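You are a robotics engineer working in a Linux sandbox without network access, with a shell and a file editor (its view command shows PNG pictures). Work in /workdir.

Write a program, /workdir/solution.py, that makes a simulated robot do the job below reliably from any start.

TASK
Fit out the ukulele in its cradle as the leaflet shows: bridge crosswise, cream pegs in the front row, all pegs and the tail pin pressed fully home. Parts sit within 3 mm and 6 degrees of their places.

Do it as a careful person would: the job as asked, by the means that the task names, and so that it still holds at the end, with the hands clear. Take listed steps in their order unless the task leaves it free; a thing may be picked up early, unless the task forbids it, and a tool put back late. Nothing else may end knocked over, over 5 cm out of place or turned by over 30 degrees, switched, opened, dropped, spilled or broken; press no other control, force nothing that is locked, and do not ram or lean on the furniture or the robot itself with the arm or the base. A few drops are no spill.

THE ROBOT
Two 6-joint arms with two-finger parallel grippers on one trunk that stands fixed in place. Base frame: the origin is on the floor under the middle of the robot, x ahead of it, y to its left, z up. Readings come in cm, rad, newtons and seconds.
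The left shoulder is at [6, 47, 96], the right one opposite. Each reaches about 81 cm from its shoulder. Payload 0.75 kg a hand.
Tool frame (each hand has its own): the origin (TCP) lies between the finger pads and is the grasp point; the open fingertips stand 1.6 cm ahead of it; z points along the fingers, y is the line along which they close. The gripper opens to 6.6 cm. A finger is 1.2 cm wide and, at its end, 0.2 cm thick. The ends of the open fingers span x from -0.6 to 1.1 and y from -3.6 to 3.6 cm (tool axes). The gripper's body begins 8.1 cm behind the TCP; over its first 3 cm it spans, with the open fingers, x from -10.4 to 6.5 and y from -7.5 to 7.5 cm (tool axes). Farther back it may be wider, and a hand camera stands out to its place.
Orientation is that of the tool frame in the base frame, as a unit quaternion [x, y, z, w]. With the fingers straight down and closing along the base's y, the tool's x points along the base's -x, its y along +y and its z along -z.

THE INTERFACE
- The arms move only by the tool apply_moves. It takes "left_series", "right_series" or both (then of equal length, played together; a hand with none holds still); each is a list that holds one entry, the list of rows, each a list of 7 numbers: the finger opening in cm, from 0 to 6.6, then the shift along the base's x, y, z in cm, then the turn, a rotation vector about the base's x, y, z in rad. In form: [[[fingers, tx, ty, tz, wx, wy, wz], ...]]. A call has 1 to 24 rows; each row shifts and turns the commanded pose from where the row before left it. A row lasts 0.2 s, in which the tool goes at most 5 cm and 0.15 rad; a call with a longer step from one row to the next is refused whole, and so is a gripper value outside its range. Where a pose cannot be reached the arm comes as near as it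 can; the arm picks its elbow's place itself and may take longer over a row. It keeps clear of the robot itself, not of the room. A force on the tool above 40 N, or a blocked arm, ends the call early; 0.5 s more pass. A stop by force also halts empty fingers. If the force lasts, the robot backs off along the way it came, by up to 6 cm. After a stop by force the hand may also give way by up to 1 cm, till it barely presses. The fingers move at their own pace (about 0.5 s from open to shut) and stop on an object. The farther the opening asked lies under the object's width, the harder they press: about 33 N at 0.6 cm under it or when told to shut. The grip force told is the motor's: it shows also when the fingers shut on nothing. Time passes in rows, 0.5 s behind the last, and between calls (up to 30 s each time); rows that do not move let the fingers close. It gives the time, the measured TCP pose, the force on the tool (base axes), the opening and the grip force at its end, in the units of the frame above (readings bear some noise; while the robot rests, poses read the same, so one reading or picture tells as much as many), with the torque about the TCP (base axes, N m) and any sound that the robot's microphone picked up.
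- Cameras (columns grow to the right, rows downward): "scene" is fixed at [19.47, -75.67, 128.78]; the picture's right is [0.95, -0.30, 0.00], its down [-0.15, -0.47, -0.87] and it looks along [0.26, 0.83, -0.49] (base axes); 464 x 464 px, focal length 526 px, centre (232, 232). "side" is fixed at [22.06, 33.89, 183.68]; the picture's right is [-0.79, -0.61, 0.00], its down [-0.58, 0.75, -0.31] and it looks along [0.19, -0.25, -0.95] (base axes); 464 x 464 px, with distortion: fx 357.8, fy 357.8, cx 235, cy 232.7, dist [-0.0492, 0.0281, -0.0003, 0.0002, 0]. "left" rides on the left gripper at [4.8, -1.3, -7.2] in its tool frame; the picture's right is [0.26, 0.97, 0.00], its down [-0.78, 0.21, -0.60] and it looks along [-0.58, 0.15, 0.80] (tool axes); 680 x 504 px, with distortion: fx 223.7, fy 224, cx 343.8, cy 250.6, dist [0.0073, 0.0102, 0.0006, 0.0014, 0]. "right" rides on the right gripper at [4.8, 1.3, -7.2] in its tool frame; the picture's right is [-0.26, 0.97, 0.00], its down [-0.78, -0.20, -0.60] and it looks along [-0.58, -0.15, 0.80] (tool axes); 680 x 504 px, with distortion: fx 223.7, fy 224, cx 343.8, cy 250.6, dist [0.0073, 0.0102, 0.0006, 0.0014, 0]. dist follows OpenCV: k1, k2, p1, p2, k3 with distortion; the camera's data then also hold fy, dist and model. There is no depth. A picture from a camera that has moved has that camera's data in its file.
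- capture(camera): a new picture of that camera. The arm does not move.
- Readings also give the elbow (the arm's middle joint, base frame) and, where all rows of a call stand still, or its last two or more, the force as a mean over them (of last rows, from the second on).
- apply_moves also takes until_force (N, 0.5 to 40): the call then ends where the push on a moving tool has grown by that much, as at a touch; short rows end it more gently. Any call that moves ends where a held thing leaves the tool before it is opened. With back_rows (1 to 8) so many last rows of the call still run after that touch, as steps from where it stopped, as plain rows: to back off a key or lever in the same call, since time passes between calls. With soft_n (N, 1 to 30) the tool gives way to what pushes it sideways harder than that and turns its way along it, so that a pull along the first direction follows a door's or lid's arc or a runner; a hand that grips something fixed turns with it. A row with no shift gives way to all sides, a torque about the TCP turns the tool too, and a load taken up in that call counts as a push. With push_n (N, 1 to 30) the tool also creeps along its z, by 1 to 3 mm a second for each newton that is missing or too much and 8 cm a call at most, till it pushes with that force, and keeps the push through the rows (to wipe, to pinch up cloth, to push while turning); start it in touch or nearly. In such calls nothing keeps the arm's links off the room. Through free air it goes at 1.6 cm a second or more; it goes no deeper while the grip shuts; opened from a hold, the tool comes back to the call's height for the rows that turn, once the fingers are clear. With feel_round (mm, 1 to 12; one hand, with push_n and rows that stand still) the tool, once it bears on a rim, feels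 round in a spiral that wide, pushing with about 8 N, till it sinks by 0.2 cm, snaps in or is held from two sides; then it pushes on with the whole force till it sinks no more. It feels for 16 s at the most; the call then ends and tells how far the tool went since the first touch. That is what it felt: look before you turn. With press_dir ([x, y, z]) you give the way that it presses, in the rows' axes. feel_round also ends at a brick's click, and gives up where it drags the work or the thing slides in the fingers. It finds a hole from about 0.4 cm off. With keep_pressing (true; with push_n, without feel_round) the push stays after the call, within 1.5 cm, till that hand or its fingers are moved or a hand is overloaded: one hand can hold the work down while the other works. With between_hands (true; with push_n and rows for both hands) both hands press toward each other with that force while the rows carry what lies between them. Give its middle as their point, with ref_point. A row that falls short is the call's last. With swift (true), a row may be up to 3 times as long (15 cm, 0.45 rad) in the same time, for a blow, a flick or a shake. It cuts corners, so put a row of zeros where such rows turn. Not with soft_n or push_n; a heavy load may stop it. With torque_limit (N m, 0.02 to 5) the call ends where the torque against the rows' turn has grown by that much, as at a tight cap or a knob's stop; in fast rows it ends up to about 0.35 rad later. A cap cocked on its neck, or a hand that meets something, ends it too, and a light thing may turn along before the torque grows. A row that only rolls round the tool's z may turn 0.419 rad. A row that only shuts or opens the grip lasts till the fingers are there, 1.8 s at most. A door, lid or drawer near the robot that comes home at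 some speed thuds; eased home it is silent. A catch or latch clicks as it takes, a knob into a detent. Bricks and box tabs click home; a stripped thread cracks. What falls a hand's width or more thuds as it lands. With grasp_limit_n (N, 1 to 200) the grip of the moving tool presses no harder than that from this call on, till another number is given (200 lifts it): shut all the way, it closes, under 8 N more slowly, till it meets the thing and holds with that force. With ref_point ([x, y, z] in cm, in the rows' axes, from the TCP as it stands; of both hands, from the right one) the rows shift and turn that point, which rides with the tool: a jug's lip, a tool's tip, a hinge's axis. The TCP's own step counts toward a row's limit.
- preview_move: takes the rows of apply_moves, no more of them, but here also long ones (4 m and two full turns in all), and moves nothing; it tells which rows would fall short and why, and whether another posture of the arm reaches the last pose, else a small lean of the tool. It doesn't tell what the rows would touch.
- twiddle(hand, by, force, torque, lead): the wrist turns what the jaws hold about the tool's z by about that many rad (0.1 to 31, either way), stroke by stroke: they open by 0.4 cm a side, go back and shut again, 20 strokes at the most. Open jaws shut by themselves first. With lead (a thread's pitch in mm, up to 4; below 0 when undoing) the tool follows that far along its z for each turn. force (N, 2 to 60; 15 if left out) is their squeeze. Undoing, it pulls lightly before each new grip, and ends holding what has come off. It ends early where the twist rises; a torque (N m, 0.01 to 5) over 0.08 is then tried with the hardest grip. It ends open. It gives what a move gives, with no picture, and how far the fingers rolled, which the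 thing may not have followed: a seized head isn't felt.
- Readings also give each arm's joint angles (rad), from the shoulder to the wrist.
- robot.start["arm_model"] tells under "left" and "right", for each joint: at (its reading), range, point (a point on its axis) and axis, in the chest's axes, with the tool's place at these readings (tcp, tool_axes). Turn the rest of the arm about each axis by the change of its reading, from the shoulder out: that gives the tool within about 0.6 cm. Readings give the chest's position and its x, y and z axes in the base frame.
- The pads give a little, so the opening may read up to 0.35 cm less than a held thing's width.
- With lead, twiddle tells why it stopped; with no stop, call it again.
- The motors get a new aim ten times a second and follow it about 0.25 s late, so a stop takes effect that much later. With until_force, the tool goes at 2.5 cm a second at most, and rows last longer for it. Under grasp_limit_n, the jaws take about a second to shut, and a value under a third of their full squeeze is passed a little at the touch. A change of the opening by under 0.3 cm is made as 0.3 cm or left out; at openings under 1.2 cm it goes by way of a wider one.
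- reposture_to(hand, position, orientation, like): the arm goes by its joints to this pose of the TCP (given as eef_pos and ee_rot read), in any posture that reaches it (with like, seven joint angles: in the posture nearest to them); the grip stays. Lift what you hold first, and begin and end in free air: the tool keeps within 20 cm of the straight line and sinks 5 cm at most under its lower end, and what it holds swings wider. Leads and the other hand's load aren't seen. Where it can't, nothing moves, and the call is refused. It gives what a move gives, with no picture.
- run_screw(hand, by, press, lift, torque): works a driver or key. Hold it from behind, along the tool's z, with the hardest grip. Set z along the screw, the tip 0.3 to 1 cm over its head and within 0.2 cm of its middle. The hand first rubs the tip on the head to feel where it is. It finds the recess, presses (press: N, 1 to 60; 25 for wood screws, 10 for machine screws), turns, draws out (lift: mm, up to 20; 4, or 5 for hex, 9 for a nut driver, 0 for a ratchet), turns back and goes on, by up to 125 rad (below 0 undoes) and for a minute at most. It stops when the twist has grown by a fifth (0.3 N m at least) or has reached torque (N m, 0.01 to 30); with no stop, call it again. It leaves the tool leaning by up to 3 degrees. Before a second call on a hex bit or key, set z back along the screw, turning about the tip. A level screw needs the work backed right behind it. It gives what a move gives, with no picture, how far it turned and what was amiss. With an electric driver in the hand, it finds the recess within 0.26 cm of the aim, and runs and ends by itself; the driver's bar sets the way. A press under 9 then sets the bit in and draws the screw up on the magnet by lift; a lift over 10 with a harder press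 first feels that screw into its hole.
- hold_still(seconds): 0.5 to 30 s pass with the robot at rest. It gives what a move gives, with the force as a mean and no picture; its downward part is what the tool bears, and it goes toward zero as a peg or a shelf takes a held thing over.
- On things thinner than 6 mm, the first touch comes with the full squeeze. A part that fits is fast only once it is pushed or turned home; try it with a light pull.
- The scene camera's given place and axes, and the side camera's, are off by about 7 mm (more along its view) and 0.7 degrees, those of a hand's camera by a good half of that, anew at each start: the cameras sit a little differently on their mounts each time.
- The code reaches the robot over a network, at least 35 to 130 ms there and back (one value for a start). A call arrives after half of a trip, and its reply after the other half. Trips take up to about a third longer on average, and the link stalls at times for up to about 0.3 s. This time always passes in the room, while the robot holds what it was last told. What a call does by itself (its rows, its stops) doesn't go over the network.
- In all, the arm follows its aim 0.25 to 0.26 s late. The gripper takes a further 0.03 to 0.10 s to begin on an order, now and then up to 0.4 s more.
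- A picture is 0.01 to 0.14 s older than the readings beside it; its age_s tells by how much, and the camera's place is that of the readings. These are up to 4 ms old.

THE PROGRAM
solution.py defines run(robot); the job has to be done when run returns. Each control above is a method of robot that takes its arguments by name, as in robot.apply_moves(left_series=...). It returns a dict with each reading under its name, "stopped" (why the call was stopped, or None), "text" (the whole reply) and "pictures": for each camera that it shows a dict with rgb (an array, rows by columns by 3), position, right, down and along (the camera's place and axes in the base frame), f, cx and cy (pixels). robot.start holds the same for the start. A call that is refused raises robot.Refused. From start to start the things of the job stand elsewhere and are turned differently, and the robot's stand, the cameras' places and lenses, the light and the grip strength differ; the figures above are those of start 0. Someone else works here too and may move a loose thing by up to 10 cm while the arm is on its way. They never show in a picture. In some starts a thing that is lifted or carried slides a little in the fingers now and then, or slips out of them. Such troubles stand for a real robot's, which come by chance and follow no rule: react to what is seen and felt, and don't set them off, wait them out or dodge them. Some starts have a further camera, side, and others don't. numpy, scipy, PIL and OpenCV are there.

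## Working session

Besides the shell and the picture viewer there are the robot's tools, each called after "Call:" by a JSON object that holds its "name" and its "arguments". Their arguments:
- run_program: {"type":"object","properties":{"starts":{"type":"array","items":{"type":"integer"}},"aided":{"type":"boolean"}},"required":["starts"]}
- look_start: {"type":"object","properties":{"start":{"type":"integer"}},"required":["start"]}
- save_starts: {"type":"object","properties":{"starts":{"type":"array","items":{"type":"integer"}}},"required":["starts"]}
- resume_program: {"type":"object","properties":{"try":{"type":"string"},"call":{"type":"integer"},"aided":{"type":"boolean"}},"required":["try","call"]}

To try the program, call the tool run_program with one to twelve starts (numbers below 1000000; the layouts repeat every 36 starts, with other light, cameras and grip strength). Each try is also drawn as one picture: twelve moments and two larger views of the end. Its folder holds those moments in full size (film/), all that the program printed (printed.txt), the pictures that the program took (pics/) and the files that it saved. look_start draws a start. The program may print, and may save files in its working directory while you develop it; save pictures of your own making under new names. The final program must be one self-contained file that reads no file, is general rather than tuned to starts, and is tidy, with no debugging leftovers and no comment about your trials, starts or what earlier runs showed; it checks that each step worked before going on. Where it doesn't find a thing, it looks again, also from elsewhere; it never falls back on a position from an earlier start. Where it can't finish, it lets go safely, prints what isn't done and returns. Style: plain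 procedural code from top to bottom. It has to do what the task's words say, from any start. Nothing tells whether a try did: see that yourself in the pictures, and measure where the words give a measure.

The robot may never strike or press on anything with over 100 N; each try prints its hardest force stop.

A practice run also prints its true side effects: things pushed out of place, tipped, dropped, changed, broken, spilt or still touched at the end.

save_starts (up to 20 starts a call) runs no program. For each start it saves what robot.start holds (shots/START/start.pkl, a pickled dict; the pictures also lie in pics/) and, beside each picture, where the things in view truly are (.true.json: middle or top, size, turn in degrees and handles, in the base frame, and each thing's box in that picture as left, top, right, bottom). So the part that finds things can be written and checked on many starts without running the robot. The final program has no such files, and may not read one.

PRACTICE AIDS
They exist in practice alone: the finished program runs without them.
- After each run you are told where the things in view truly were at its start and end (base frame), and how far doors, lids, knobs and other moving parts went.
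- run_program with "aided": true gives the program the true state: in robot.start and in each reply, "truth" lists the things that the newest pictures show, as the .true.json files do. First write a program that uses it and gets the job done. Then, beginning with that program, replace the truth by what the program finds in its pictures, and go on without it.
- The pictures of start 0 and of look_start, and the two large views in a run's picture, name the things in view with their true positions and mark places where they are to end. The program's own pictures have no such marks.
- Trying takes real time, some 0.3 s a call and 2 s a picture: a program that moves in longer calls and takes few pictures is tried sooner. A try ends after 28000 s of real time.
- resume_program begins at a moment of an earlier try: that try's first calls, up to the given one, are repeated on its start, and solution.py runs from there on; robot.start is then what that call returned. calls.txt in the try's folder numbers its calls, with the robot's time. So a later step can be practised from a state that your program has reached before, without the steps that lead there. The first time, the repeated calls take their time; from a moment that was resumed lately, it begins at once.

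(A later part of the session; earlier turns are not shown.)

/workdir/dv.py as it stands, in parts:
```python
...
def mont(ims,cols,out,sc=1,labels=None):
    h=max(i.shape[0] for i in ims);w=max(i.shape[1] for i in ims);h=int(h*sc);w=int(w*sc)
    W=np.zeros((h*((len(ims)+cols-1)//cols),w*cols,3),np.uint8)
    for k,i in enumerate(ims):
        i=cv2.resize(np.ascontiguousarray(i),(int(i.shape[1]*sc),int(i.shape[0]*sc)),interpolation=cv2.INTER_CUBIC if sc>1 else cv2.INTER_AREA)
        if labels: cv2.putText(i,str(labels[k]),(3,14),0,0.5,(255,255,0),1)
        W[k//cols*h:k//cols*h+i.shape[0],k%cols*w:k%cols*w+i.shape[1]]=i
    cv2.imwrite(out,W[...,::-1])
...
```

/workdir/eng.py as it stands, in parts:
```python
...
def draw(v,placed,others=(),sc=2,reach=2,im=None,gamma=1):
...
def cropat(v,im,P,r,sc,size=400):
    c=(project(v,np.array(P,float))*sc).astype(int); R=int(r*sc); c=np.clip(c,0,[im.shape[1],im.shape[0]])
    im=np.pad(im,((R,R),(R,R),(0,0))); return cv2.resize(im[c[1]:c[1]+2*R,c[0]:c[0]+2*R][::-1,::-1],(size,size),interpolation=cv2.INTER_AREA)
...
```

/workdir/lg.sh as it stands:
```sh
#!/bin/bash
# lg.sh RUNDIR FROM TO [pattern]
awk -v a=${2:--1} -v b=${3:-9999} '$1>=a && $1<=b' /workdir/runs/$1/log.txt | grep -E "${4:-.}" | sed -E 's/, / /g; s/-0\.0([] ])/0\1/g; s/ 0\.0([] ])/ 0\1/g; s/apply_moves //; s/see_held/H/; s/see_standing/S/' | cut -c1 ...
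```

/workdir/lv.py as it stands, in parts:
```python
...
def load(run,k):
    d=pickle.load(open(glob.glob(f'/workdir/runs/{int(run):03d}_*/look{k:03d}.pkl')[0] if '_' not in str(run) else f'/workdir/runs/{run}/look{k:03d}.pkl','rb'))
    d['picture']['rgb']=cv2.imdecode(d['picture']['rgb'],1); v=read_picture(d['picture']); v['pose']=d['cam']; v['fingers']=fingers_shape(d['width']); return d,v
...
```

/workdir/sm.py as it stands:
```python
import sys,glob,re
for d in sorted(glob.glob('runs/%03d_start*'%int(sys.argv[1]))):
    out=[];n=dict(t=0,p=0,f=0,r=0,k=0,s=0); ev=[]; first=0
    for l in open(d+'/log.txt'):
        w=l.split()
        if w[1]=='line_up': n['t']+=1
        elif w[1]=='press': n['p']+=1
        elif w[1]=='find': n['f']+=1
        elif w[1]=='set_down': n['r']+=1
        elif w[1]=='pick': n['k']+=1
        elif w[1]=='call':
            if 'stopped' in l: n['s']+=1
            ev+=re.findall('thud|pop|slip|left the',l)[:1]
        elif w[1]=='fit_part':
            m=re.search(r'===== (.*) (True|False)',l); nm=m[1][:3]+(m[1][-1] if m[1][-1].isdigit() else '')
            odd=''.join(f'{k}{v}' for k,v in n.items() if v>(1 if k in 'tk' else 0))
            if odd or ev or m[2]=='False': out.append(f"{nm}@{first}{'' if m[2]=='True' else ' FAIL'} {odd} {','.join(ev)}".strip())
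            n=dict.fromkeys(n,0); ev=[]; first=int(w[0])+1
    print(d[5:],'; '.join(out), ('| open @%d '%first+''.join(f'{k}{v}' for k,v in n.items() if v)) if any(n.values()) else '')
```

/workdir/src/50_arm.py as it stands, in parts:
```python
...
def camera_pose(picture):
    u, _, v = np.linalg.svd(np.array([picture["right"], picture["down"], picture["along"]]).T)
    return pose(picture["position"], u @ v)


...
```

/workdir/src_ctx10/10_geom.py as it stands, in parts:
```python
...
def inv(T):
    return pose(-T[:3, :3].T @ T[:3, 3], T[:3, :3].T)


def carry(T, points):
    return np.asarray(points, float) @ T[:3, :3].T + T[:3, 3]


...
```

Call:
{"name": "run_program", "arguments": {"starts": [115,109,142,135,153,130,104,107,100,116]}}

```text
start 115: the program ran to its end; ended at 1186 s after 737 calls; force stops 0; side effects: none; picture: runs/031_start115/film.png
truly, at the start (base frame, cm): round soundboard middle [64.8, 31.1, 74.9], turned 120.0 degrees; cream bone saddle middle [39.0, 28.5, 75.4], turned -90.0 degrees; black string nut middle [34.5, 37.6, 74.9], turned 65.0 degrees; dark fretboard middle [41.4, -3.7, 75.0], turned -83.0 degrees; shell medallion middle [42.2, 40.0, 74.7], turned -56.0 degrees; shell medallion middle [40.0, 15.9, 74.7], turned -67.0 degrees; cream tuning peg middle [37.0, -30.5, 76.3], turned -90.0 degrees; cream tuning peg middle [37.0, -35.5, 76.3], turned -90.0 degrees; cream tuning peg middle [37.0, -40.5, 76.3], turned -90.0 degrees; cream tuning peg middle [37.0, -45.5, 76.3], turned -90.0 degrees; black tuning peg middle [42.5, -30.5, 76.3], turned -90.0 degrees; black tuning peg middle [42.5, -35.5, 76.3], turned -90.0 degrees; black tuning peg middle [42.5, -40.5, 76.3], turned -90.0 degrees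; black tuning peg middle [42.5, -45.5, 76.3], turned -90.0 degrees; brass tail pin middle [39.7, -50.5, 76.0], turned -90.0 degrees; ukulele body middle [56.0, -10.7, 76.9], turned -90.0 degrees
truly, at the end (base frame, cm): round soundboard middle [56.0, 7.3, 78.1], turned 90.0 degrees; cream bone saddle middle [56.1, 7.4, 79.2], turned 90.0 degrees; black string nut middle [56.0, -24.4, 78.1], turned -90.0 degrees; dark fretboard middle [56.0, -13.7, 78.2], turned -90.0 degrees; shell medallion middle [53.3, -1.1, 77.9], turned -17.0 degrees; shell medallion middle [58.7, -1.2, 77.9], turned -165.0 degrees; cream tuning peg middle [53.6, -28.1, 78.4], turned 30.0 degrees; cream tuning peg middle [53.7, -31.1, 78.4], turned -104.0 degrees; cream tuning peg middle [53.6, -34.1, 78.4], turned -106.0 degrees; cream tuning peg middle [53.6, -37.2, 78.4], turned 45.0 degrees; black tuning peg middle [58.2, -28.1, 78.4], turned -90.0 degrees; black tuning peg middle [58.2, -31.1, 78.4], turned 30.0 degrees; black tuning peg middle [58.2, -34.1, 78.4], turned -89.0 degrees; black tuning peg middle [58.2, -37.1, 78.4], turned 28.0 degrees; brass tail pin middle [56.0, 15.7, 78.0], turned -164.0 degrees
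The ukulele is fitted out.
187 looks 737 calls 1186 s; wall 1454

start 109: the program ran to its end; ended at 1130 s after 734 calls; force stops 0; side effects: none; picture: runs/031_start109/film.png
truly, at the start (base frame, cm): round soundboard middle [65.4, 49.2, 74.9], turned 21.0 degrees; cream bone saddle middle [44.0, 43.5, 75.4], turned -90.0 degrees; black string nut middle [38.1, 28.9, 74.9], turned -16.0 degrees; dark fretboard middle [44.1, 11.1, 75.1], turned -86.0 degrees; shell medallion middle [54.6, 41.8, 74.7], turned 31.0 degrees; shell medallion middle [48.1, 48.1, 74.7], turned -58.0 degrees; cream tuning peg middle [42.0, -15.5, 76.3], turned -90.0 degrees; cream tuning peg middle [42.0, -20.5, 76.3], turned -90.0 degrees; cream tuning peg middle [42.0, -25.5, 76.3], turned -90.0 degrees; cream tuning peg middle [42.0, -30.5, 76.3], turned -90.0 degrees; black tuning peg middle [47.5, -15.5, 76.3], turned -90.0 degrees; black tuning peg middle [47.5, -20.5, 76.3], turned -90.0 degrees; black tuning peg middle [47.5, -25.5, 76.3], turned -90.0 degrees; black tuning peg middle [47.5, -30.5, 76.3], turned -90.0 degrees; brass tail pin middle [44.8, -35.5, 76.0], turned -90.0 degrees; ukulele body middle [61.0, 4.3, 76.9], turned -90.0 degrees
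truly, at the end (base frame, cm): round soundboard middle [61.2, 22.4, 78.1], turned -87.0 degrees; cream bone saddle middle [61.2, 22.4, 79.3], turned -87.0 degrees; black string nut middle [61.0, -9.4, 78.1], turned -91.0 degrees; dark fretboard middle [61.0, 1.4, 78.2], turned -90.0 degrees; shell medallion middle [63.8, 13.9, 77.9], turned -61.0 degrees; shell medallion middle [58.4, 13.9, 77.9], turned -30.0 degrees; cream tuning peg middle [58.7, -13.1, 78.4], turned -150.0 degrees; cream tuning peg middle [58.7, -16.0, 78.4], turned -133.0 degrees; cream tuning peg middle [58.6, -19.1, 78.4], turned -150.0 degrees; cream tuning peg middle [58.6, -22.0, 78.4], turned -121.0 degrees; black tuning peg middle [63.3, -13.1, 78.4], turned -46.0 degrees; black tuning peg middle [63.3, -16.1, 78.4], turned -46.0 degrees; black tuning peg middle [63.3, -19.1, 78.4], turned 1.0 degrees; black tuning peg middle [63.2, -22.1, 78.4], turned -151.0 degrees; brass tail pin middle [61.1, 30.7, 78.0], turned 51.0 degrees
The ukulele is fitted out.
175 looks 734 calls 1130 s; wall 1490

start 142: the program ran to its end; ended at 1268 s after 789 calls; force stops 0; side effects: none; picture: runs/031_start142/film.png
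truly, at the start (base frame, cm): round soundboard middle [59.1, 30.7, 74.9], turned -14.0 degrees; cream bone saddle middle [39.0, 28.5, 75.4], turned -90.0 degrees; black string nut middle [43.6, 5.1, 74.9], turned -18.0 degrees; dark fretboard middle [42.2, -9.2, 74.9], turned -100.0 degrees; shell medallion middle [38.6, 8.7, 74.7], turned -98.0 degrees; shell medallion middle [33.5, 5.6, 74.7], turned -25.0 degrees; cream tuning peg middle [37.0, -30.5, 76.3], turned -90.0 degrees; cream tuning peg middle [37.0, -35.5, 76.3], turned -90.0 degrees; cream tuning peg middle [37.0, -40.5, 76.3], turned -90.0 degrees; cream tuning peg middle [37.0, -45.5, 76.3], turned -90.0 degrees; black tuning peg middle [42.5, -30.5, 76.3], turned -90.0 degrees; black tuning peg middle [42.5, -35.5, 76.3], turned -90.0 degrees; black tuning peg middle [42.5, -40.5, 76.3], turned -90.0 degrees; black tuning peg middle [42.5, -45.5, 76.3], turned -90.0 degrees; brass tail pin middle [39.7, -50.5, 76.0], turned -90.0 degrees; ukulele body middle [56.0, -10.7, 76.9], turned -90.0 degrees
truly, at the end (base frame, cm): round soundboard middle [56.2, 7.5, 78.1], turned 90.0 degrees; cream bone saddle middle [56.2, 7.5, 79.2], turned 90.0 degrees; black string nut middle [55.9, -24.3, 78.1], turned -91.0 degrees; dark fretboard middle [56.0, -13.6, 78.2], turned -90.0 degrees; shell medallion middle [58.9, -0.9, 77.9], turned -76.0 degrees; shell medallion middle [53.5, -0.9, 77.9], turned -91.0 degrees; cream tuning peg middle [53.6, -27.9, 78.3], turned 29.0 degrees; cream tuning peg middle [53.6, -30.9, 78.4], turned 44.0 degrees; cream tuning peg middle [53.5, -33.9, 78.4], turned 59.0 degrees; cream tuning peg middle [53.5, -36.9, 78.4], turned 45.0 degrees; black tuning peg middle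 [58.2, -28.0, 78.4], turned -105.0 degrees; black tuning peg middle [58.2, -31.0, 78.4], turned -92.0 degrees; black tuning peg middle [58.1, -34.0, 78.4], turned -90.0 degrees; black tuning peg middle [58.1, -37.0, 78.4], turned -105.0 degrees; brass tail pin middle [56.2, 15.8, 78.0], turned 16.0 degrees
The ukulele is fitted out.
194 looks 789 calls 1268 s; wall 1578

start 135: the program ran to its end; ended at 1073 s after 667 calls; force stops 0; side effects: none; picture: runs/031_start135/film.png
truly, at the start (base frame, cm): round soundboard middle [62.6, 39.1, 74.9], turned -132.0 degrees; cream bone saddle middle [44.0, 38.5, 75.4], turned -90.0 degrees; black string nut middle [37.2, 29.7, 74.9], turned -23.0 degrees; dark fretboard middle [43.2, 2.0, 75.2], turned -111.0 degrees; shell medallion middle [47.9, 22.8, 74.7], turned -126.0 degrees; shell medallion middle [50.9, 46.7, 74.7], turned 142.0 degrees; cream tuning peg middle [42.0, -20.5, 76.3], turned -90.0 degrees; cream tuning peg middle [42.0, -25.5, 76.3], turned -90.0 degrees; cream tuning peg middle [42.0, -30.5, 76.3], turned -90.0 degrees; cream tuning peg middle [42.0, -35.5, 76.3], turned -90.0 degrees; black tuning peg middle [47.5, -20.5, 76.3], turned -90.0 degrees; black tuning peg middle [47.5, -25.5, 76.3], turned -90.0 degrees; black tuning peg middle [47.5, -30.5, 76.3], turned -90.0 degrees; black tuning peg middle [47.5, -35.5, 76.3], turned -90.0 degrees; brass tail pin middle [44.7, -40.5, 76.0], turned -90.0 degrees; ukulele body middle [61.0, -0.7, 76.9], turned -90.0 degrees
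truly, at the end (base frame, cm): round soundboard middle [61.2, 17.3, 78.1], turned -90.0 degrees; cream bone saddle middle [61.2, 17.4, 79.2], turned 90.0 degrees; black string nut middle [60.9, -14.4, 78.1], turned -90.0 degrees; dark fretboard middle [61.0, -3.6, 78.2], turned -90.0 degrees; shell medallion middle [63.8, 8.9, 77.9], turned -59.0 degrees; shell medallion middle [58.4, 8.9, 77.9], turned -180.0 degrees; cream tuning peg middle [58.6, -18.1, 78.4], turned -76.0 degrees; cream tuning peg middle [58.5, -21.1, 78.4], turned -121.0 degrees; cream tuning peg middle [58.6, -24.1, 78.4], turned -106.0 degrees; cream tuning peg middle [58.5, -27.1, 78.4], turned 28.0 degrees; black tuning peg middle [63.2, -18.1, 78.4], turned -45.0 degrees; black tuning peg middle [63.2, -21.1, 78.4], turned -12.0 degrees; black tuning peg middle [63.1, -24.1, 78.3], turned -31.0 degrees; black tuning peg middle [63.1, -27.2, 78.5], turned -16.0 degrees; brass tail pin middle [61.2, 25.7, 78.0], turned -31.0 degrees
The ukulele is fitted out.
175 looks 667 calls 1073 s; wall 1377

start 153: the program ran to its end; ended at 1004 s after 624 calls; force stops 0; side effects: none; picture: runs/031_start153/film.png
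truly, at the start (base frame, cm): round soundboard middle [54.6, 35.7, 74.9], turned 128.0 degrees; cream bone saddle middle [39.0, 28.5, 75.4], turned -90.0 degrees; black string nut middle [32.0, 2.8, 74.9], turned 46.0 degrees; dark fretboard middle [41.2, -14.3, 75.1], turned -75.0 degrees; shell medallion middle [33.8, 21.1, 74.7], turned 8.0 degrees; shell medallion middle [32.1, -19.8, 74.7], turned 117.0 degrees; cream tuning peg middle [37.0, -30.5, 76.3], turned -90.0 degrees; cream tuning peg middle [37.0, -35.5, 76.3], turned -90.0 degrees; cream tuning peg middle [37.0, -40.5, 76.3], turned -90.0 degrees; cream tuning peg middle [37.0, -45.5, 76.3], turned -90.0 degrees; black tuning peg middle [42.5, -30.5, 76.3], turned -90.0 degrees; black tuning peg middle [42.5, -35.5, 76.3], turned -90.0 degrees; black tuning peg middle [42.5, -40.5, 76.3], turned -90.0 degrees; black tuning peg middle [42.5, -45.5, 76.3], turned -90.0 degrees; brass tail pin middle [39.7, -50.5, 76.0], turned -90.0 degrees; ukulele body middle [56.0, -10.7, 76.9], turned -90.0 degrees
truly, at the end (base frame, cm): round soundboard middle [56.2, 7.5, 78.1], turned 89.0 degrees; cream bone saddle middle [56.3, 7.5, 79.2], turned 89.0 degrees; black string nut middle [56.0, -24.3, 78.1], turned -90.0 degrees; dark fretboard middle [56.0, -13.5, 78.2], turned -90.0 degrees; shell medallion middle [53.5, -1.0, 77.9], turned -105.0 degrees; shell medallion middle [58.8, -0.9, 77.9], turned -136.0 degrees; cream tuning peg middle [53.6, -28.0, 78.4], turned 28.0 degrees; cream tuning peg middle [53.6, -30.9, 78.4], turned -107.0 degrees; cream tuning peg middle [53.6, -33.9, 78.4], turned -106.0 degrees; cream tuning peg middle [53.5, -37.0, 78.5], turned 45.0 degrees; black tuning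 peg middle [58.2, -28.0, 78.3], turned 15.0 degrees; black tuning peg middle [58.2, -31.0, 78.4], turned -90.0 degrees; black tuning peg middle [58.2, -34.0, 78.3], turned -91.0 degrees; black tuning peg middle [58.2, -37.0, 78.5], turned -93.0 degrees; brass tail pin middle [56.2, 15.8, 78.0], turned -121.0 degrees
The ukulele is fitted out.
155 looks 624 calls 1004 s; wall 1326

start 130: the program ran to its end; ended at 1106 s after 683 calls; force stops 1, the hardest at 40 N; side effects: none; picture: runs/031_start130/film.png
truly, at the start (base frame, cm): round soundboard middle [57.2, 38.2, 74.9], turned -133.0 degrees; cream bone saddle middle [39.0, 28.5, 75.4], turned -90.0 degrees; black string nut middle [64.0, 22.8, 74.9], turned -25.0 degrees; dark fretboard middle [38.7, -4.2, 75.1], turned -89.0 degrees; shell medallion middle [37.6, -22.1, 74.7], turned 54.0 degrees; shell medallion middle [39.6, 16.1, 74.7], turned -118.0 degrees; cream tuning peg middle [37.0, -30.5, 76.3], turned -90.0 degrees; cream tuning peg middle [37.0, -35.5, 76.3], turned -90.0 degrees; cream tuning peg middle [37.0, -40.5, 76.3], turned -90.0 degrees; cream tuning peg middle [37.0, -45.5, 76.3], turned -90.0 degrees; black tuning peg middle [42.5, -30.5, 76.3], turned -90.0 degrees; black tuning peg middle [42.5, -35.5, 76.3], turned -90.0 degrees; black tuning peg middle [42.5, -40.5, 76.3], turned -90.0 degrees; black tuning peg middle [42.5, -45.5, 76.3], turned -90.0 degrees; brass tail pin middle [39.7, -50.5, 76.0], turned -90.0 degrees; ukulele body middle [56.0, -10.7, 76.9], turned -90.0 degrees
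truly, at the end (base frame, cm): round soundboard middle [56.2, 7.5, 78.1], turned -89.0 degrees; cream bone saddle middle [56.2, 7.5, 79.2], turned 91.0 degrees; black string nut middle [55.9, -24.3, 78.1], turned -90.0 degrees; dark fretboard middle [56.0, -13.5, 78.2], turned -90.0 degrees; shell medallion middle [58.8, -0.9, 77.9], turned 147.0 degrees; shell medallion middle [53.4, -1.0, 77.9], turned -46.0 degrees; cream tuning peg middle [53.6, -28.0, 78.4], turned 30.0 degrees; cream tuning peg middle [53.6, -31.0, 78.4], turned -79.0 degrees; cream tuning peg middle [53.6, -34.0, 78.4], turned -104.0 degrees; cream tuning peg middle [53.5, -37.0, 78.4], turned 44.0 degrees; black tuning peg middle [58.2, -28.0, 78.4], turned 13.0 degrees; black tuning peg middle [58.2, -31.0, 78.4], turned -90.0 degrees; black tuning peg middle [58.2, -34.0, 78.4], turned -91.0 degrees; black tuning peg middle [58.2, -37.0, 78.4], turned 27.0 degrees; brass tail pin middle [56.2, 15.8, 78.0], turned -2.0 degrees
The ukulele is fitted out.
162 looks 683 calls 1106 s; wall 1372

start 104: the program ran to its end; ended at 1400 s after 940 calls; force stops 0; side effects: none; picture: runs/031_start104/film.png
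truly, at the start (base frame, cm): round soundboard middle [71.2, 44.0, 74.9], turned -123.0 degrees; cream bone saddle middle [44.0, 43.5, 75.4], turned -90.0 degrees; black string nut middle [47.0, 24.9, 74.9], turned -6.0 degrees; dark fretboard middle [44.8, 6.1, 75.2], turned -87.0 degrees; shell medallion middle [39.3, 24.3, 74.7], turned -101.0 degrees; shell medallion middle [37.8, 8.0, 74.7], turned 1.0 degrees; cream tuning peg middle [42.0, -15.5, 76.3], turned -90.0 degrees; cream tuning peg middle [42.0, -20.5, 76.3], turned -90.0 degrees; cream tuning peg middle [42.0, -25.5, 76.3], turned -90.0 degrees; cream tuning peg middle [42.0, -30.5, 76.3], turned -90.0 degrees; black tuning peg middle [47.5, -15.5, 76.3], turned -90.0 degrees; black tuning peg middle [47.5, -20.5, 76.3], turned -90.0 degrees; black tuning peg middle [47.5, -25.5, 76.3], turned -90.0 degrees; black tuning peg middle [47.5, -30.5, 76.3], turned -90.0 degrees; brass tail pin middle [44.7, -35.5, 76.0], turned -90.0 degrees; ukulele body middle [61.0, 4.3, 76.9], turned -90.0 degrees
truly, at the end (base frame, cm): round soundboard middle [61.1, 22.4, 78.1], turned -90.0 degrees; cream bone saddle middle [61.2, 22.4, 79.2], turned -90.0 degrees; black string nut middle [61.0, -9.4, 78.1], turned -90.0 degrees; dark fretboard middle [61.0, 1.3, 78.2], turned -90.0 degrees; shell medallion middle [58.3, 13.9, 77.9], turned -29.0 degrees; shell medallion middle [63.8, 13.8, 77.9], turned -45.0 degrees; cream tuning peg middle [58.7, -13.1, 78.4], turned -150.0 degrees; cream tuning peg middle [58.7, -16.1, 78.4], turned -119.0 degrees; cream tuning peg middle [58.6, -19.1, 78.4], turned -124.0 degrees; cream tuning peg middle [58.6, -22.0, 78.4], turned -125.0 degrees; black tuning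 peg middle [63.3, -13.1, 78.4], turned -151.0 degrees; black tuning peg middle [63.3, -16.1, 78.4], turned -31.0 degrees; black tuning peg middle [63.3, -19.1, 78.4], turned 1.0 degrees; black tuning peg middle [63.2, -22.2, 78.4], turned 1.0 degrees; brass tail pin middle [61.1, 30.7, 78.0], turned 47.0 degrees
The ukulele is fitted out.
205 looks 940 calls 1400 s; wall 1819

start 107: the program ran to its end; ended at 1189 s after 756 calls; force stops 0; side effects: none; picture: runs/031_start107/film.png
truly, at the start (base frame, cm): round soundboard middle [48.9, 28.4, 74.9], turned -88.0 degrees; cream bone saddle middle [39.0, 28.5, 75.4], turned -90.0 degrees; black string nut middle [39.2, 15.5, 74.9], turned -74.0 degrees; dark fretboard middle [37.0, -1.8, 75.2], turned -98.0 degrees; shell medallion middle [44.0, 0.8, 74.7], turned -62.0 degrees; shell medallion middle [64.0, 29.8, 74.7], turned 12.0 degrees; cream tuning peg middle [37.0, -30.5, 76.3], turned -90.0 degrees; cream tuning peg middle [37.0, -35.5, 76.3], turned -90.0 degrees; cream tuning peg middle [37.0, -40.5, 76.3], turned -90.0 degrees; cream tuning peg middle [37.0, -45.5, 76.3], turned -90.0 degrees; black tuning peg middle [42.5, -30.5, 76.3], turned -90.0 degrees; black tuning peg middle [42.5, -35.5, 76.3], turned -90.0 degrees; black tuning peg middle [42.5, -40.5, 76.3], turned -90.0 degrees; black tuning peg middle [42.5, -45.5, 76.3], turned -90.0 degrees; brass tail pin middle [39.7, -50.5, 76.0], turned -90.0 degrees; ukulele body middle [56.0, -10.7, 76.9], turned -90.0 degrees
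truly, at the end (base frame, cm): round soundboard middle [56.1, 7.3, 78.1], turned 92.0 degrees; cream bone saddle middle [56.1, 7.4, 79.2], turned 92.0 degrees; black string nut middle [56.0, -24.4, 78.1], turned 90.0 degrees; dark fretboard middle [56.0, -13.7, 78.2], turned -90.0 degrees; shell medallion middle [53.4, -1.0, 77.9], turned 31.0 degrees; shell medallion middle [58.8, -1.1, 77.9], turned 31.0 degrees; cream tuning peg middle [53.6, -28.1, 78.4], turned 16.0 degrees; cream tuning peg middle [53.6, -31.1, 78.3], turned 45.0 degrees; cream tuning peg middle [53.6, -34.1, 78.4], turned 45.0 degrees; cream tuning peg middle [53.5, -37.1, 78.4], turned 46.0 degrees; black tuning peg middle [58.2, -28.1, 78.4], turned 14.0 degrees; black tuning peg middle [58.2, -31.1, 78.4], turned 30.0 degrees; black tuning peg middle [58.2, -34.1, 78.5], turned 45.0 degrees; black tuning peg middle [58.2, -37.1, 78.4], turned 45.0 degrees; brass tail pin middle [56.1, 15.7, 78.0], turned 14.0 degrees
The ukulele is fitted out.
170 looks 756 calls 1189 s; wall 1466

start 100: the program ran to its end; ended at 1525 s after 951 calls; force stops 1, the hardest at 40 N; side effects: none; picture: runs/031_start100/film.png
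truly, at the start (base frame, cm): round soundboard middle [65.9, 36.1, 74.9], turned 100.0 degrees; cream bone saddle middle [39.0, 28.5, 75.4], turned -90.0 degrees; black string nut middle [63.8, 25.9, 74.9], turned -115.0 degrees; dark fretboard middle [41.5, -12.4, 75.0], turned -77.0 degrees; shell medallion middle [38.7, 4.4, 74.7], turned 85.0 degrees; shell medallion middle [36.2, 10.5, 74.7], turned 11.0 degrees; cream tuning peg middle [37.0, -30.5, 76.3], turned -90.0 degrees; cream tuning peg middle [37.0, -35.5, 76.3], turned -90.0 degrees; cream tuning peg middle [37.0, -40.5, 76.3], turned -90.0 degrees; cream tuning peg middle [37.0, -45.5, 76.3], turned -90.0 degrees; black tuning peg middle [42.5, -30.5, 76.3], turned -90.0 degrees; black tuning peg middle [42.5, -35.5, 76.3], turned -90.0 degrees; black tuning peg middle [42.5, -40.5, 76.3], turned -90.0 degrees; black tuning peg middle [42.5, -45.5, 76.3], turned -90.0 degrees; brass tail pin middle [39.7, -50.5, 76.0], turned -90.0 degrees; ukulele body middle [56.0, -10.7, 76.9], turned -90.0 degrees
truly, at the end (base frame, cm): round soundboard middle [56.3, 7.5, 78.1], turned 93.0 degrees; cream bone saddle middle [56.2, 7.4, 79.2], turned -87.0 degrees; black string nut middle [55.9, -24.3, 78.1], turned 90.0 degrees; dark fretboard middle [56.0, -13.6, 78.2], turned -91.0 degrees; shell medallion middle [58.8, -1.0, 77.9], turned 11.0 degrees; cream tuning peg middle [53.6, -28.0, 78.4], turned 30.0 degrees; cream tuning peg middle [53.6, -31.0, 78.4], turned 46.0 degrees; cream tuning peg middle [53.5, -34.0, 78.4], turned 43.0 degrees; cream tuning peg middle [53.5, -37.0, 78.4], turned 44.0 degrees; black tuning peg middle [58.2, -28.0, 78.4], turned 17.0 degrees; black tuning peg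 middle [58.1, -31.0, 78.4], turned 30.0 degrees; black tuning peg middle [58.1, -34.0, 78.3], turned -90.0 degrees; black tuning peg middle [58.1, -37.1, 78.4], turned 44.0 degrees; brass tail pin middle [56.2, 15.8, 78.0], turned -36.0 degrees
The ukulele is fitted out.
208 looks 951 calls 1525 s; wall 1932

start 116: the program ran to its end; ended at 1418 s after 917 calls; force stops 1, the hardest at 40 N; side effects: none; picture: runs/031_start116/film.png
truly, at the start (base frame, cm): round soundboard middle [63.7, 47.2, 74.9], turned 161.0 degrees; cream bone saddle middle [44.0, 43.5, 75.4], turned -90.0 degrees; black string nut middle [40.6, 26.8, 74.9], turned 179.0 degrees; dark fretboard middle [44.1, -0.6, 75.2], turned -83.0 degrees; shell medallion middle [37.3, 40.3, 74.7], turned 129.0 degrees; shell medallion middle [46.3, 23.5, 74.7], turned -115.0 degrees; cream tuning peg middle [42.0, -15.5, 76.3], turned -90.0 degrees; cream tuning peg middle [42.0, -20.5, 76.3], turned -90.0 degrees; cream tuning peg middle [42.0, -25.5, 76.3], turned -90.0 degrees; cream tuning peg middle [42.0, -30.5, 76.3], turned -90.0 degrees; black tuning peg middle [47.5, -15.5, 76.3], turned -90.0 degrees; black tuning peg middle [47.5, -20.5, 76.3], turned -90.0 degrees; black tuning peg middle [47.5, -25.5, 76.3], turned -90.0 degrees; black tuning peg middle [47.5, -30.5, 76.3], turned -90.0 degrees; brass tail pin middle [44.7, -35.5, 76.0], turned -90.0 degrees; ukulele body middle [61.0, 4.3, 76.9], turned -90.0 degrees
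truly, at the end (base frame, cm): round soundboard middle [61.2, 22.4, 78.2], turned 91.0 degrees; cream bone saddle middle [61.2, 22.4, 79.3], turned 91.0 degrees; black string nut middle [60.9, -9.4, 78.9], turned 90.0 degrees; dark fretboard middle [61.0, 1.4, 78.8], turned -90.0 degrees; shell medallion middle [58.5, 14.0, 78.2], turned -165.0 degrees; shell medallion middle [63.9, 13.9, 78.2], turned -45.0 degrees; cream tuning peg middle [58.6, -13.0, 79.3], turned -33.0 degrees; cream tuning peg middle [58.6, -16.0, 79.4], turned -32.0 degrees; cream tuning peg middle [58.6, -19.0, 79.4], turned -4.0 degrees; cream tuning peg middle [58.5, -22.0, 79.5], turned -121.0 degrees; black tuning peg middle [63.2, -13.1, 79.3], turned -31.0 degrees; black tuning peg middle [63.2, -16.1, 79.4], turned -30.0 degrees; black tuning peg middle [63.2, -19.1, 79.4], turned -135.0 degrees; black tuning peg middle [63.2, -22.1, 79.5], turned -28.0 degrees; brass tail pin middle [61.2, 30.7, 77.9], turned 178.0 degrees
The ukulele is fitted out.
213 looks 917 calls 1418 s; wall 1751
```

```bash
cd /workdir; python3 sm.py 31; ls runs/031_start116/film; cat > t53.py <<'E'
"""ukulele pose estimate over a run"""
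from lv import *
run=sys.argv[1]; n=len(glob.glob(f'runs/{run}/look*.pkl')); last=None
for k in range(n):
    D=pickle.load(open(f'runs/{run}/look{k:03d}.pkl','rb')); f=[x for x in D['fits'] if x[0]=='ukulele']
    if 'ukulele' in D['after'] and k%int(sys.argv[2])==0:
        U=D['after']['ukulele']; A=D['after'][D['hand']]
        print(k,D['hand'][0],U[:3,3].round(2),'head',carry(U,[0,-40,0]).round(2),'tool',A[:3,3].round(1),'%.2f/%d'%(f[-1][3]['share'],f[-1][3]['count']) if f else '')
E
python3 t53.py 031_start116 12
```

```text
031_start100 sou@0 k2; nut@23 t3r1k2; sad@43 t6f1k2; tai@76 p1r1k2; med2@104 t3s1; bla1@116 p1; bla3@138 p1; cre1@160 p1; cre3@182 p1; cre4@195 p1 
031_start104 fre@14 t9r1k2; nut@48 t3r1k2; tai@78 p1r1k2; med1@98 t2; bla2@125 p1; bla3@138 t2; cre3@176 p1; cre4@189 p2 
031_start107 sou@0 t2; fre@16 t4; nut@30 t2r1k2; tai@57 r1k2; med2@81 f1k2; cre2@135 p1; cre3@148 p1 
031_start109 nut@22 t2r1k2; tai@49 p3r1k2; bla2@101 p1; cre1@131 p1; cre3@153 p1 
031_start115 nut@24 f1r1k2; sad@45 t2p2k2; tai@71 p1r1k2; cre2@152 p1; cre3@165 p1 
031_start116 nut@22 t3r1k2s1; sad@42 t12f2r1k6; tai@93 p1r1k2; cre2@174 p1; cre3@187 p1; cre4@200 p1 
031_start130 sou@0 f1k2s1 left the; nut@26 r1k2; tai@51 p1r1k2; med1@71 s1; cre3@140 p1 
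031_start135 sou@0 k2; nut@23 r1k2; tai@48 p1r1k2; bla1@84 p1; bla3@106 p1; cre1@127 p1; cre2@140 p1; cre4@162 p1 
031_start142 sou@0 t2; fre@18 t2; sad@37 t3r1k2; tai@64 p3r1k2; bla1@106 p1; cre1@146 p1; cre2@159 p1; cre3@172 p1 
031_start153 tai@42 r1k2; med2@66 t2; bla3@94 p1; cre2@124 p1 
00_0s.png
01_59s.png
02_109s.png
03_156s.png
04_229s.png
05_315s.png
06_507s.png
07_695s.png
08_867s.png
09_1016s.png
10_1255s.png
11_1418s.png
12 l [61.17 22.25 77.85] head [ 60.86 -17.75  77.75] tool [61.1 22.1 80.1] 0.96/1064
24 l [61.19 22.27 77.84] head [ 60.91 -17.73  77.78] tool [40.9 26.7 78.7] 0.83/114
36 r [61.08 22.4  77.84] head [ 60.85 -17.6   77.79] tool [60.2 -9.3 81.7] 0.93/445
48 l [61.12 22.36 77.84] head [ 60.8  -17.64  77.84] tool [44.2 44.  79.2] 0.82/12
60 l [61.07 22.39 77.82] head [ 60.87 -17.61  77.89] tool [60.6 24.  80.8] 0.92/547
72 l [61.06 22.4  77.82] head [ 60.87 -17.6   77.89] tool [60.6 24.1 80.9] 0.92/582
84 l [61.18 22.37 77.82] head [ 60.95 -17.63  77.89] tool [43.8 42.5 79.6] 0.00/0
96 r [61.2  22.43 77.82] head [ 60.94 -17.57  77.88] tool [ 44.8 -35.5  81.1] 0.64/37
108 l [61.24 22.46 77.82] head [ 61.   -17.54  77.88] tool [61.2 30.6 80.3] 0.77/193
120 l [61.26 22.45 77.81] head [ 60.98 -17.55  77.9 ] tool [63.7 13.9 83.7] 0.93/677
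132 r [61.18 22.5  77.81] head [ 60.98 -17.5   78.17] tool [ 63.1 -13.7  88. ] 0.89/325
144 r [61.15 22.52 77.8 ] head [ 61.02 -17.48  78.3 ] tool [ 63.2 -16.1  82.2] 0.89/347
156 r [61.15 22.53 77.79] head [ 61.03 -17.47  78.35] tool [ 48.  -30.1  83.6] 0.93/144
168 r [61.14 22.54 77.79] head [ 61.04 -17.46  78.38] tool [ 58.8 -13.2  87.8] 0.76/266
180 r [61.13 22.54 77.78] head [ 61.04 -17.46  78.4 ] tool [ 58.8 -15.8  82.3] 0.81/197
192 r [61.13 22.54 77.78] head [ 61.05 -17.45  78.41] tool [ 59.  -18.7  83.8] 0.87/159
204 r [61.13 22.54 77.78] head [ 61.05 -17.46  78.42] tool [ 58.8 -21.8  84.5] 0.96/119
```

View /workdir/runs/031_start116/film.png

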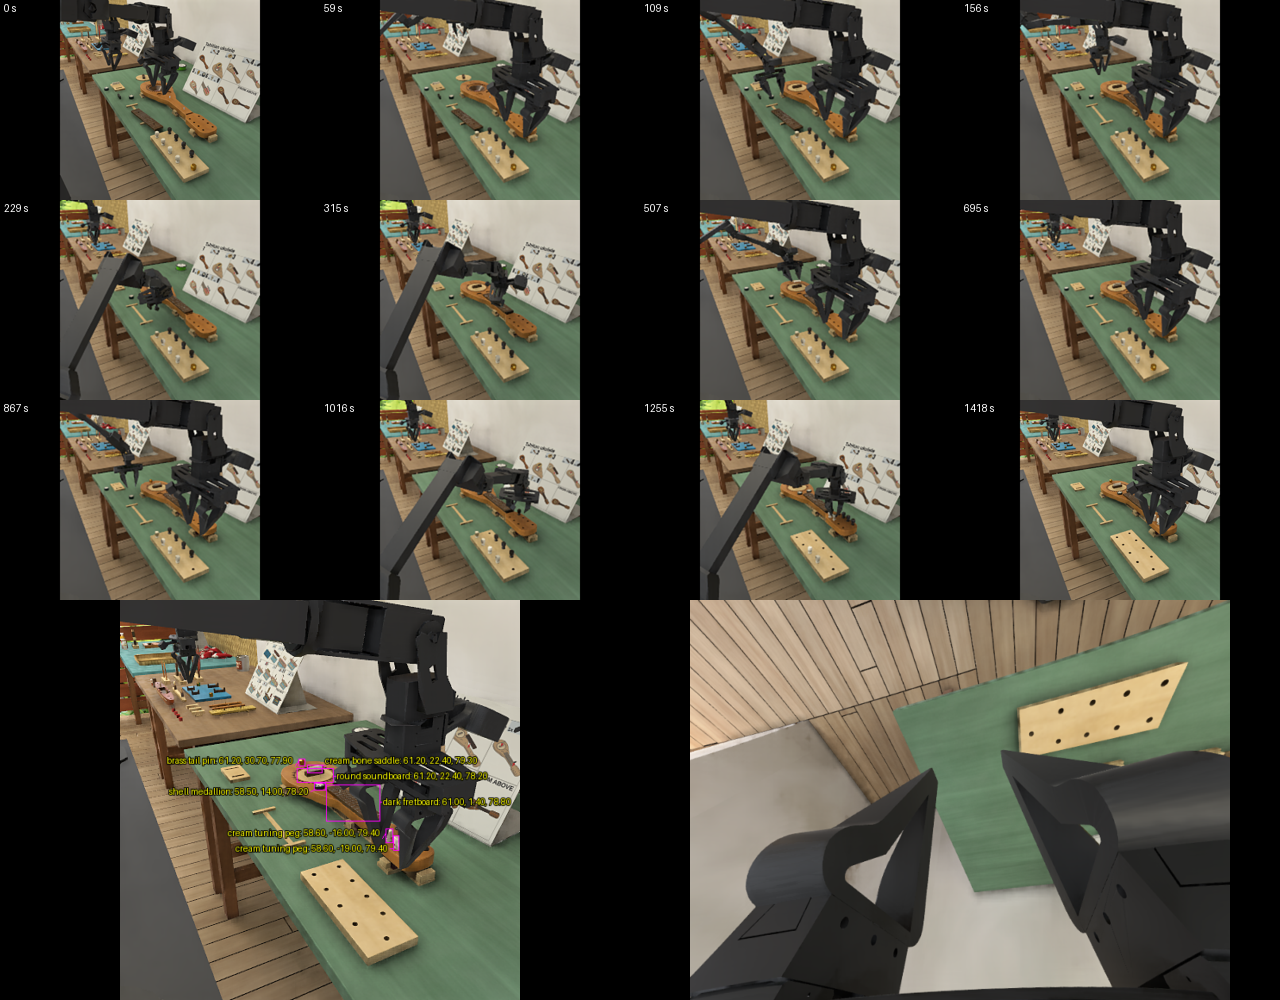

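```bash
cd /workdir; ./lg.sh 031_start116 104 113 | grep -v sink | cut -c1-150; rm -f v/a.png; python3 - <<'E'
import sys; sys.argv=['x']
from lv import *
ims=[]
for k in (4,95,132,137,173,203):
    D,v=load('031_start116',k); im=draw(v,[],sc=3,gamma=0.8); ims.append(cropat(v,im,np.array([60,-21,76]),110,3,600))
mont(ims,3,'/workdir/v/a.png',1,[4,95,132,137,173,203])
E
```

```text
104 H -0.00 +0.02 h +1.74 +1.74 r +0.3 -0.1 0 F [6 -1 6] w 1.63 [0.85 -0.03 3.66] uku 0.82/284 tai 0.74/69 tai 0.78/71
105 H +0.16 -0.01 h +0.59 +0.60 r +0.1 +0.1 0 F [-23 5 2] w 1.63 [0.85 -0.03 3.66] uku 0.81/284 tai 0.76/69 tai 0.81/72
105 line_up 2 +0.16 -0.01 h +0.59 +0.60 r +0.1 +0.1 -0.0
106 H +0.01 -0.08 h -0.40 -0.38 r -0.5 +1.1 0 F [-22 4 0] w 1.63 [0.84 -0.03 3.67] uku 0.77/243 tai 0.72/61 tai 0.71/60
107 H +0.04 -0.04 h -1.33 -1.33 r -0.1 +0.2 0 F [-4 1 -2] w 1.63 [0.83 -0.03 3.66] uku 0.79/201 tai 0.73/64 tai 0.75/64
108 H -0.08 -0.02 h -1.30 -1.30 r +0.1 +0.1 0 F [-7 2 -5] w 1.63 [0.83 -0.03 3.67] uku 0.77/193 tai 0.62/53 tai 0.63/54
108 push_in 8 -0.08 -0.02 h -1.30 -1.30 r +0.1 +0.1 -0.0
108 enter ----- tail pin True 22
109 inspect tail pin True proud 0.1 -0.00 -0.00 h -1.26 -1.25 r -0.3 -0.1 +0.0 uku 0.86/395 tai 0.94/79
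111 call 526 {'heard': 'snap'}
111 press 19
112 inspect tail pin True proud 0.03 -0.00 -0.01 h -1.33 -1.32 r +0.7 -0.5 0 uku 0.90/719 tai 0.94/81
112 fit_part ===== tail pin True 95 calls; now 530 t 858.5 cpu 110.99 wall 978.87
113 S True [46.46 23.52 74.04] uku 0.82/342 med 0.90/137 med 0.90/137
```

View /workdir/v/a.png

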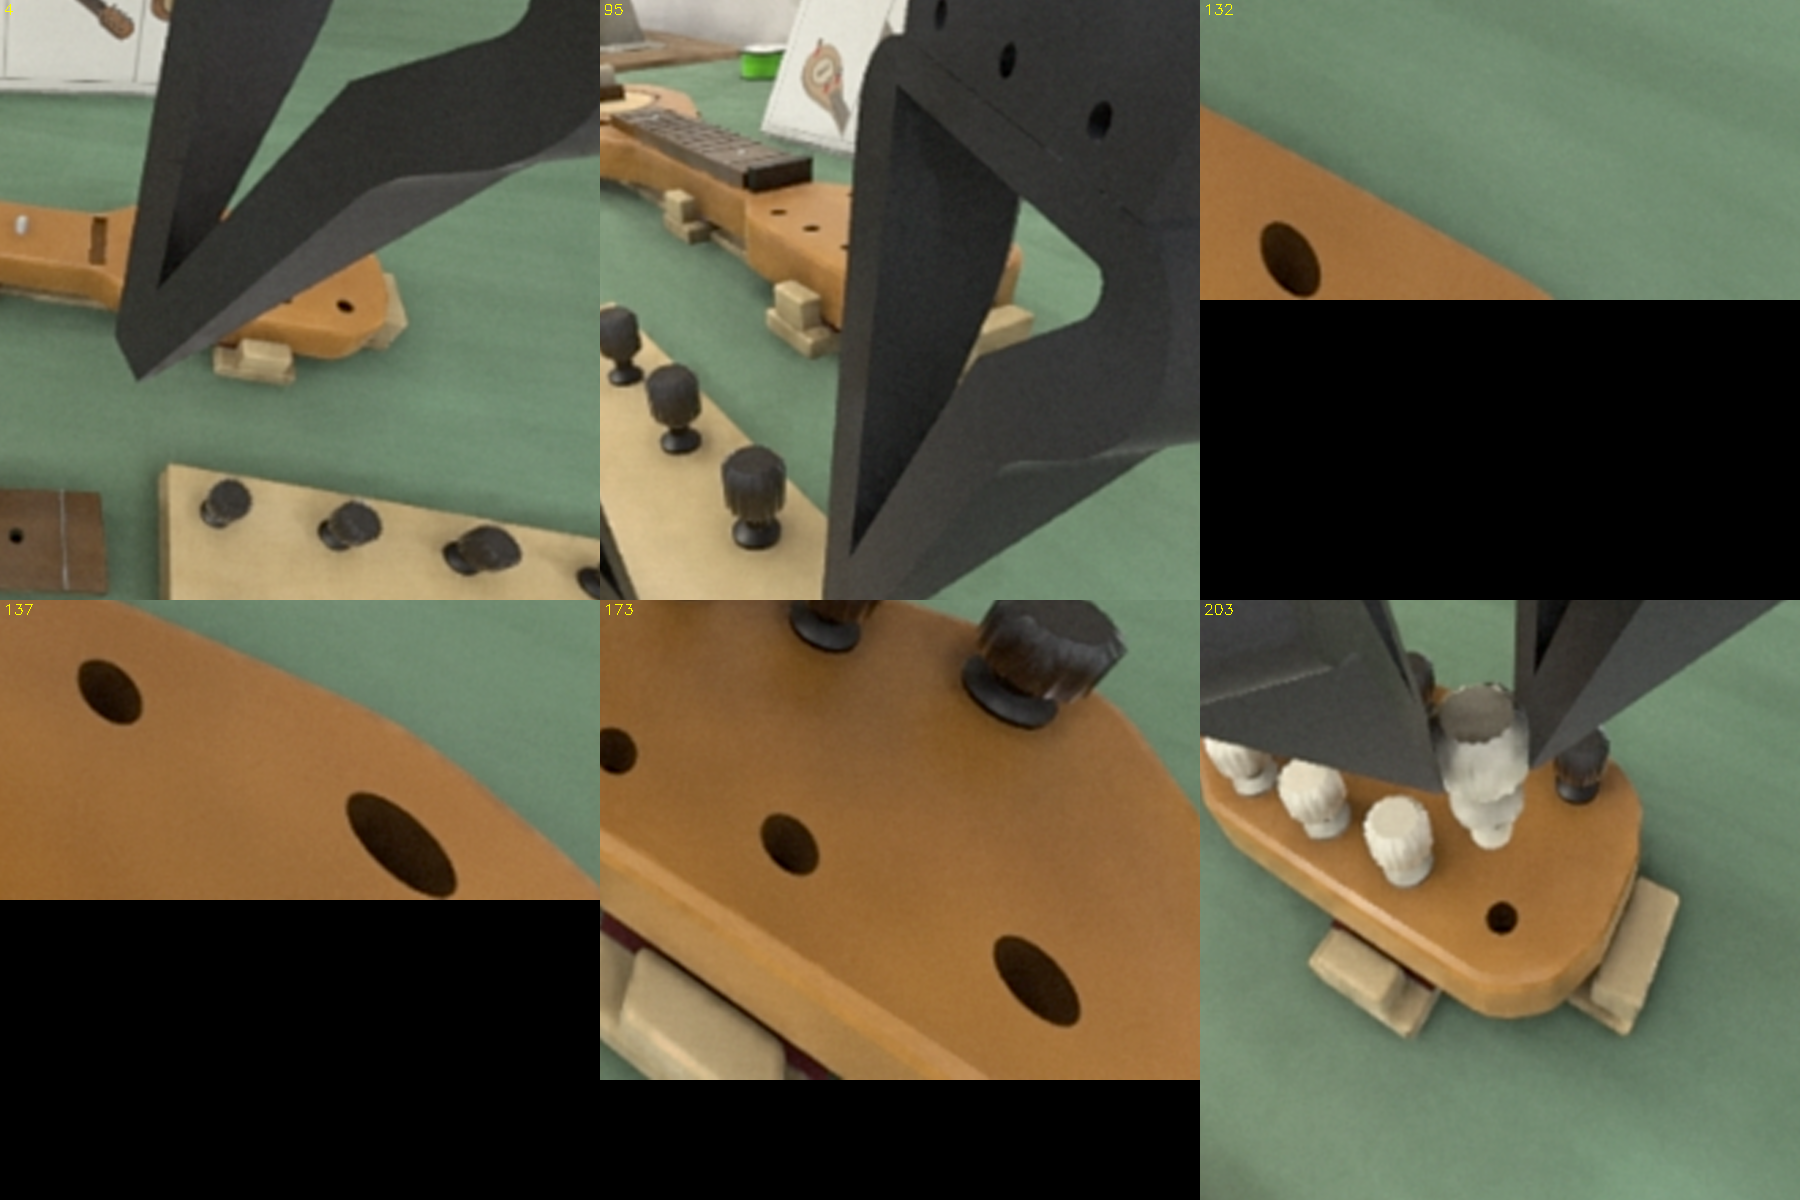

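```bash
cd /workdir; cat > t54.py <<'E'
"""tilt of the ukulele as read by the camera's told pose"""
from lv import *
def tilt(run,k):
    D=pickle.load(open(f'runs/{run}/look{k:03d}.pkl','rb'))
    if 'ukulele' not in D['after']: return None
    U=camera_pose(D['picture'])@inv(D['cam'])@D['after']['ukulele']; return D['hand'][0],U
if __name__=='__main__':
  for run in sys.argv[1:]:
    L=open(f'runs/{run}/log.txt').read().split('\n'); ks=[int(l.split()[0]) for l in L if 'enter ----- tail pin' in l]; e=[int(l.split()[0]) for l in L if '===== tail pin' in l][0]
    print(run[4:],' '.join('%d:%.2f'%(k,np.degrees(tilt(run,k)[1][2,1])) for k in range(ks[-1]-4,min(e+1,ks[-1]+8))))
E
python3 t54.py $(cd runs; ls -d 031_* 027_start{28,30,49,51,52,59})
```

```text
start28 77:-1.44 78:-1.47 79:-1.43 80:-1.43 81:-1.43 82:-1.49 83:-1.49 84:-1.52 85:-1.54
start30 55:-1.12 56:-0.27 57:-0.28 58:-0.26 59:-0.26 60:-0.26
start49 83:1.45 84:1.45 85:1.55 86:1.56 87:1.57 88:1.66 89:2.07 90:1.97 91:1.97
start51 46:-2.06 47:-1.95 48:-2.03 49:-2.07 50:-2.05 51:-1.90 52:4.34 53:4.33 54:4.29
start52 65:2.12 66:2.09 67:2.14 68:2.11 69:2.11 70:2.18 71:2.52 72:2.57 73:2.56
start59 85:-5.14 86:-5.12 87:-5.09 88:-5.12 89:-5.17 90:-5.13 91:-4.29 92:-4.29 93:-4.34
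start100 87:-1.94 88:-1.93 89:-1.90 90:-1.85 91:-1.88 92:-1.96 93:-2.02 94:-2.04 95:-2.09
start104 89:0.43 90:0.45 91:0.45 92:0.42 93:0.45 94:0.54 95:0.59 96:0.56 97:0.55
start107 67:-0.63 68:-0.67 69:-0.69 70:-0.66 71:-0.66 72:-0.68
start109 61:-0.48 62:-0.48 63:-0.52 64:-0.52 65:-0.47 66:-0.54 67:-1.64 68:-1.51 69:-3.11 70:-3.26 71:-3.22 72:-1.87
start115 82:2.41 83:2.36 84:2.37 85:2.36 86:2.39 87:2.47 88:2.51 89:2.50 90:2.48
start116 104:1.23 105:1.18 106:1.18 107:1.21 108:1.20 109:1.33 110:1.48 111:1.47 112:0.08
start130 62:-0.29 63:-0.30 64:-0.28 65:-0.27 66:-0.27 67:-0.31 68:-0.40 69:-0.40 70:-0.43
start135 59:1.10 60:1.08 61:1.03 62:1.06 63:1.08 64:1.08 65:1.22 66:1.22 67:1.21
start142 75:2.89 76:2.89 77:2.87 78:2.90 79:2.89 80:2.91 81:2.75 82:2.69 83:2.67 84:2.73 85:2.71 86:2.63
start153 52:-2.00 53:-2.06 54:-2.09 55:-1.90 56:-1.86 57:-2.08
```

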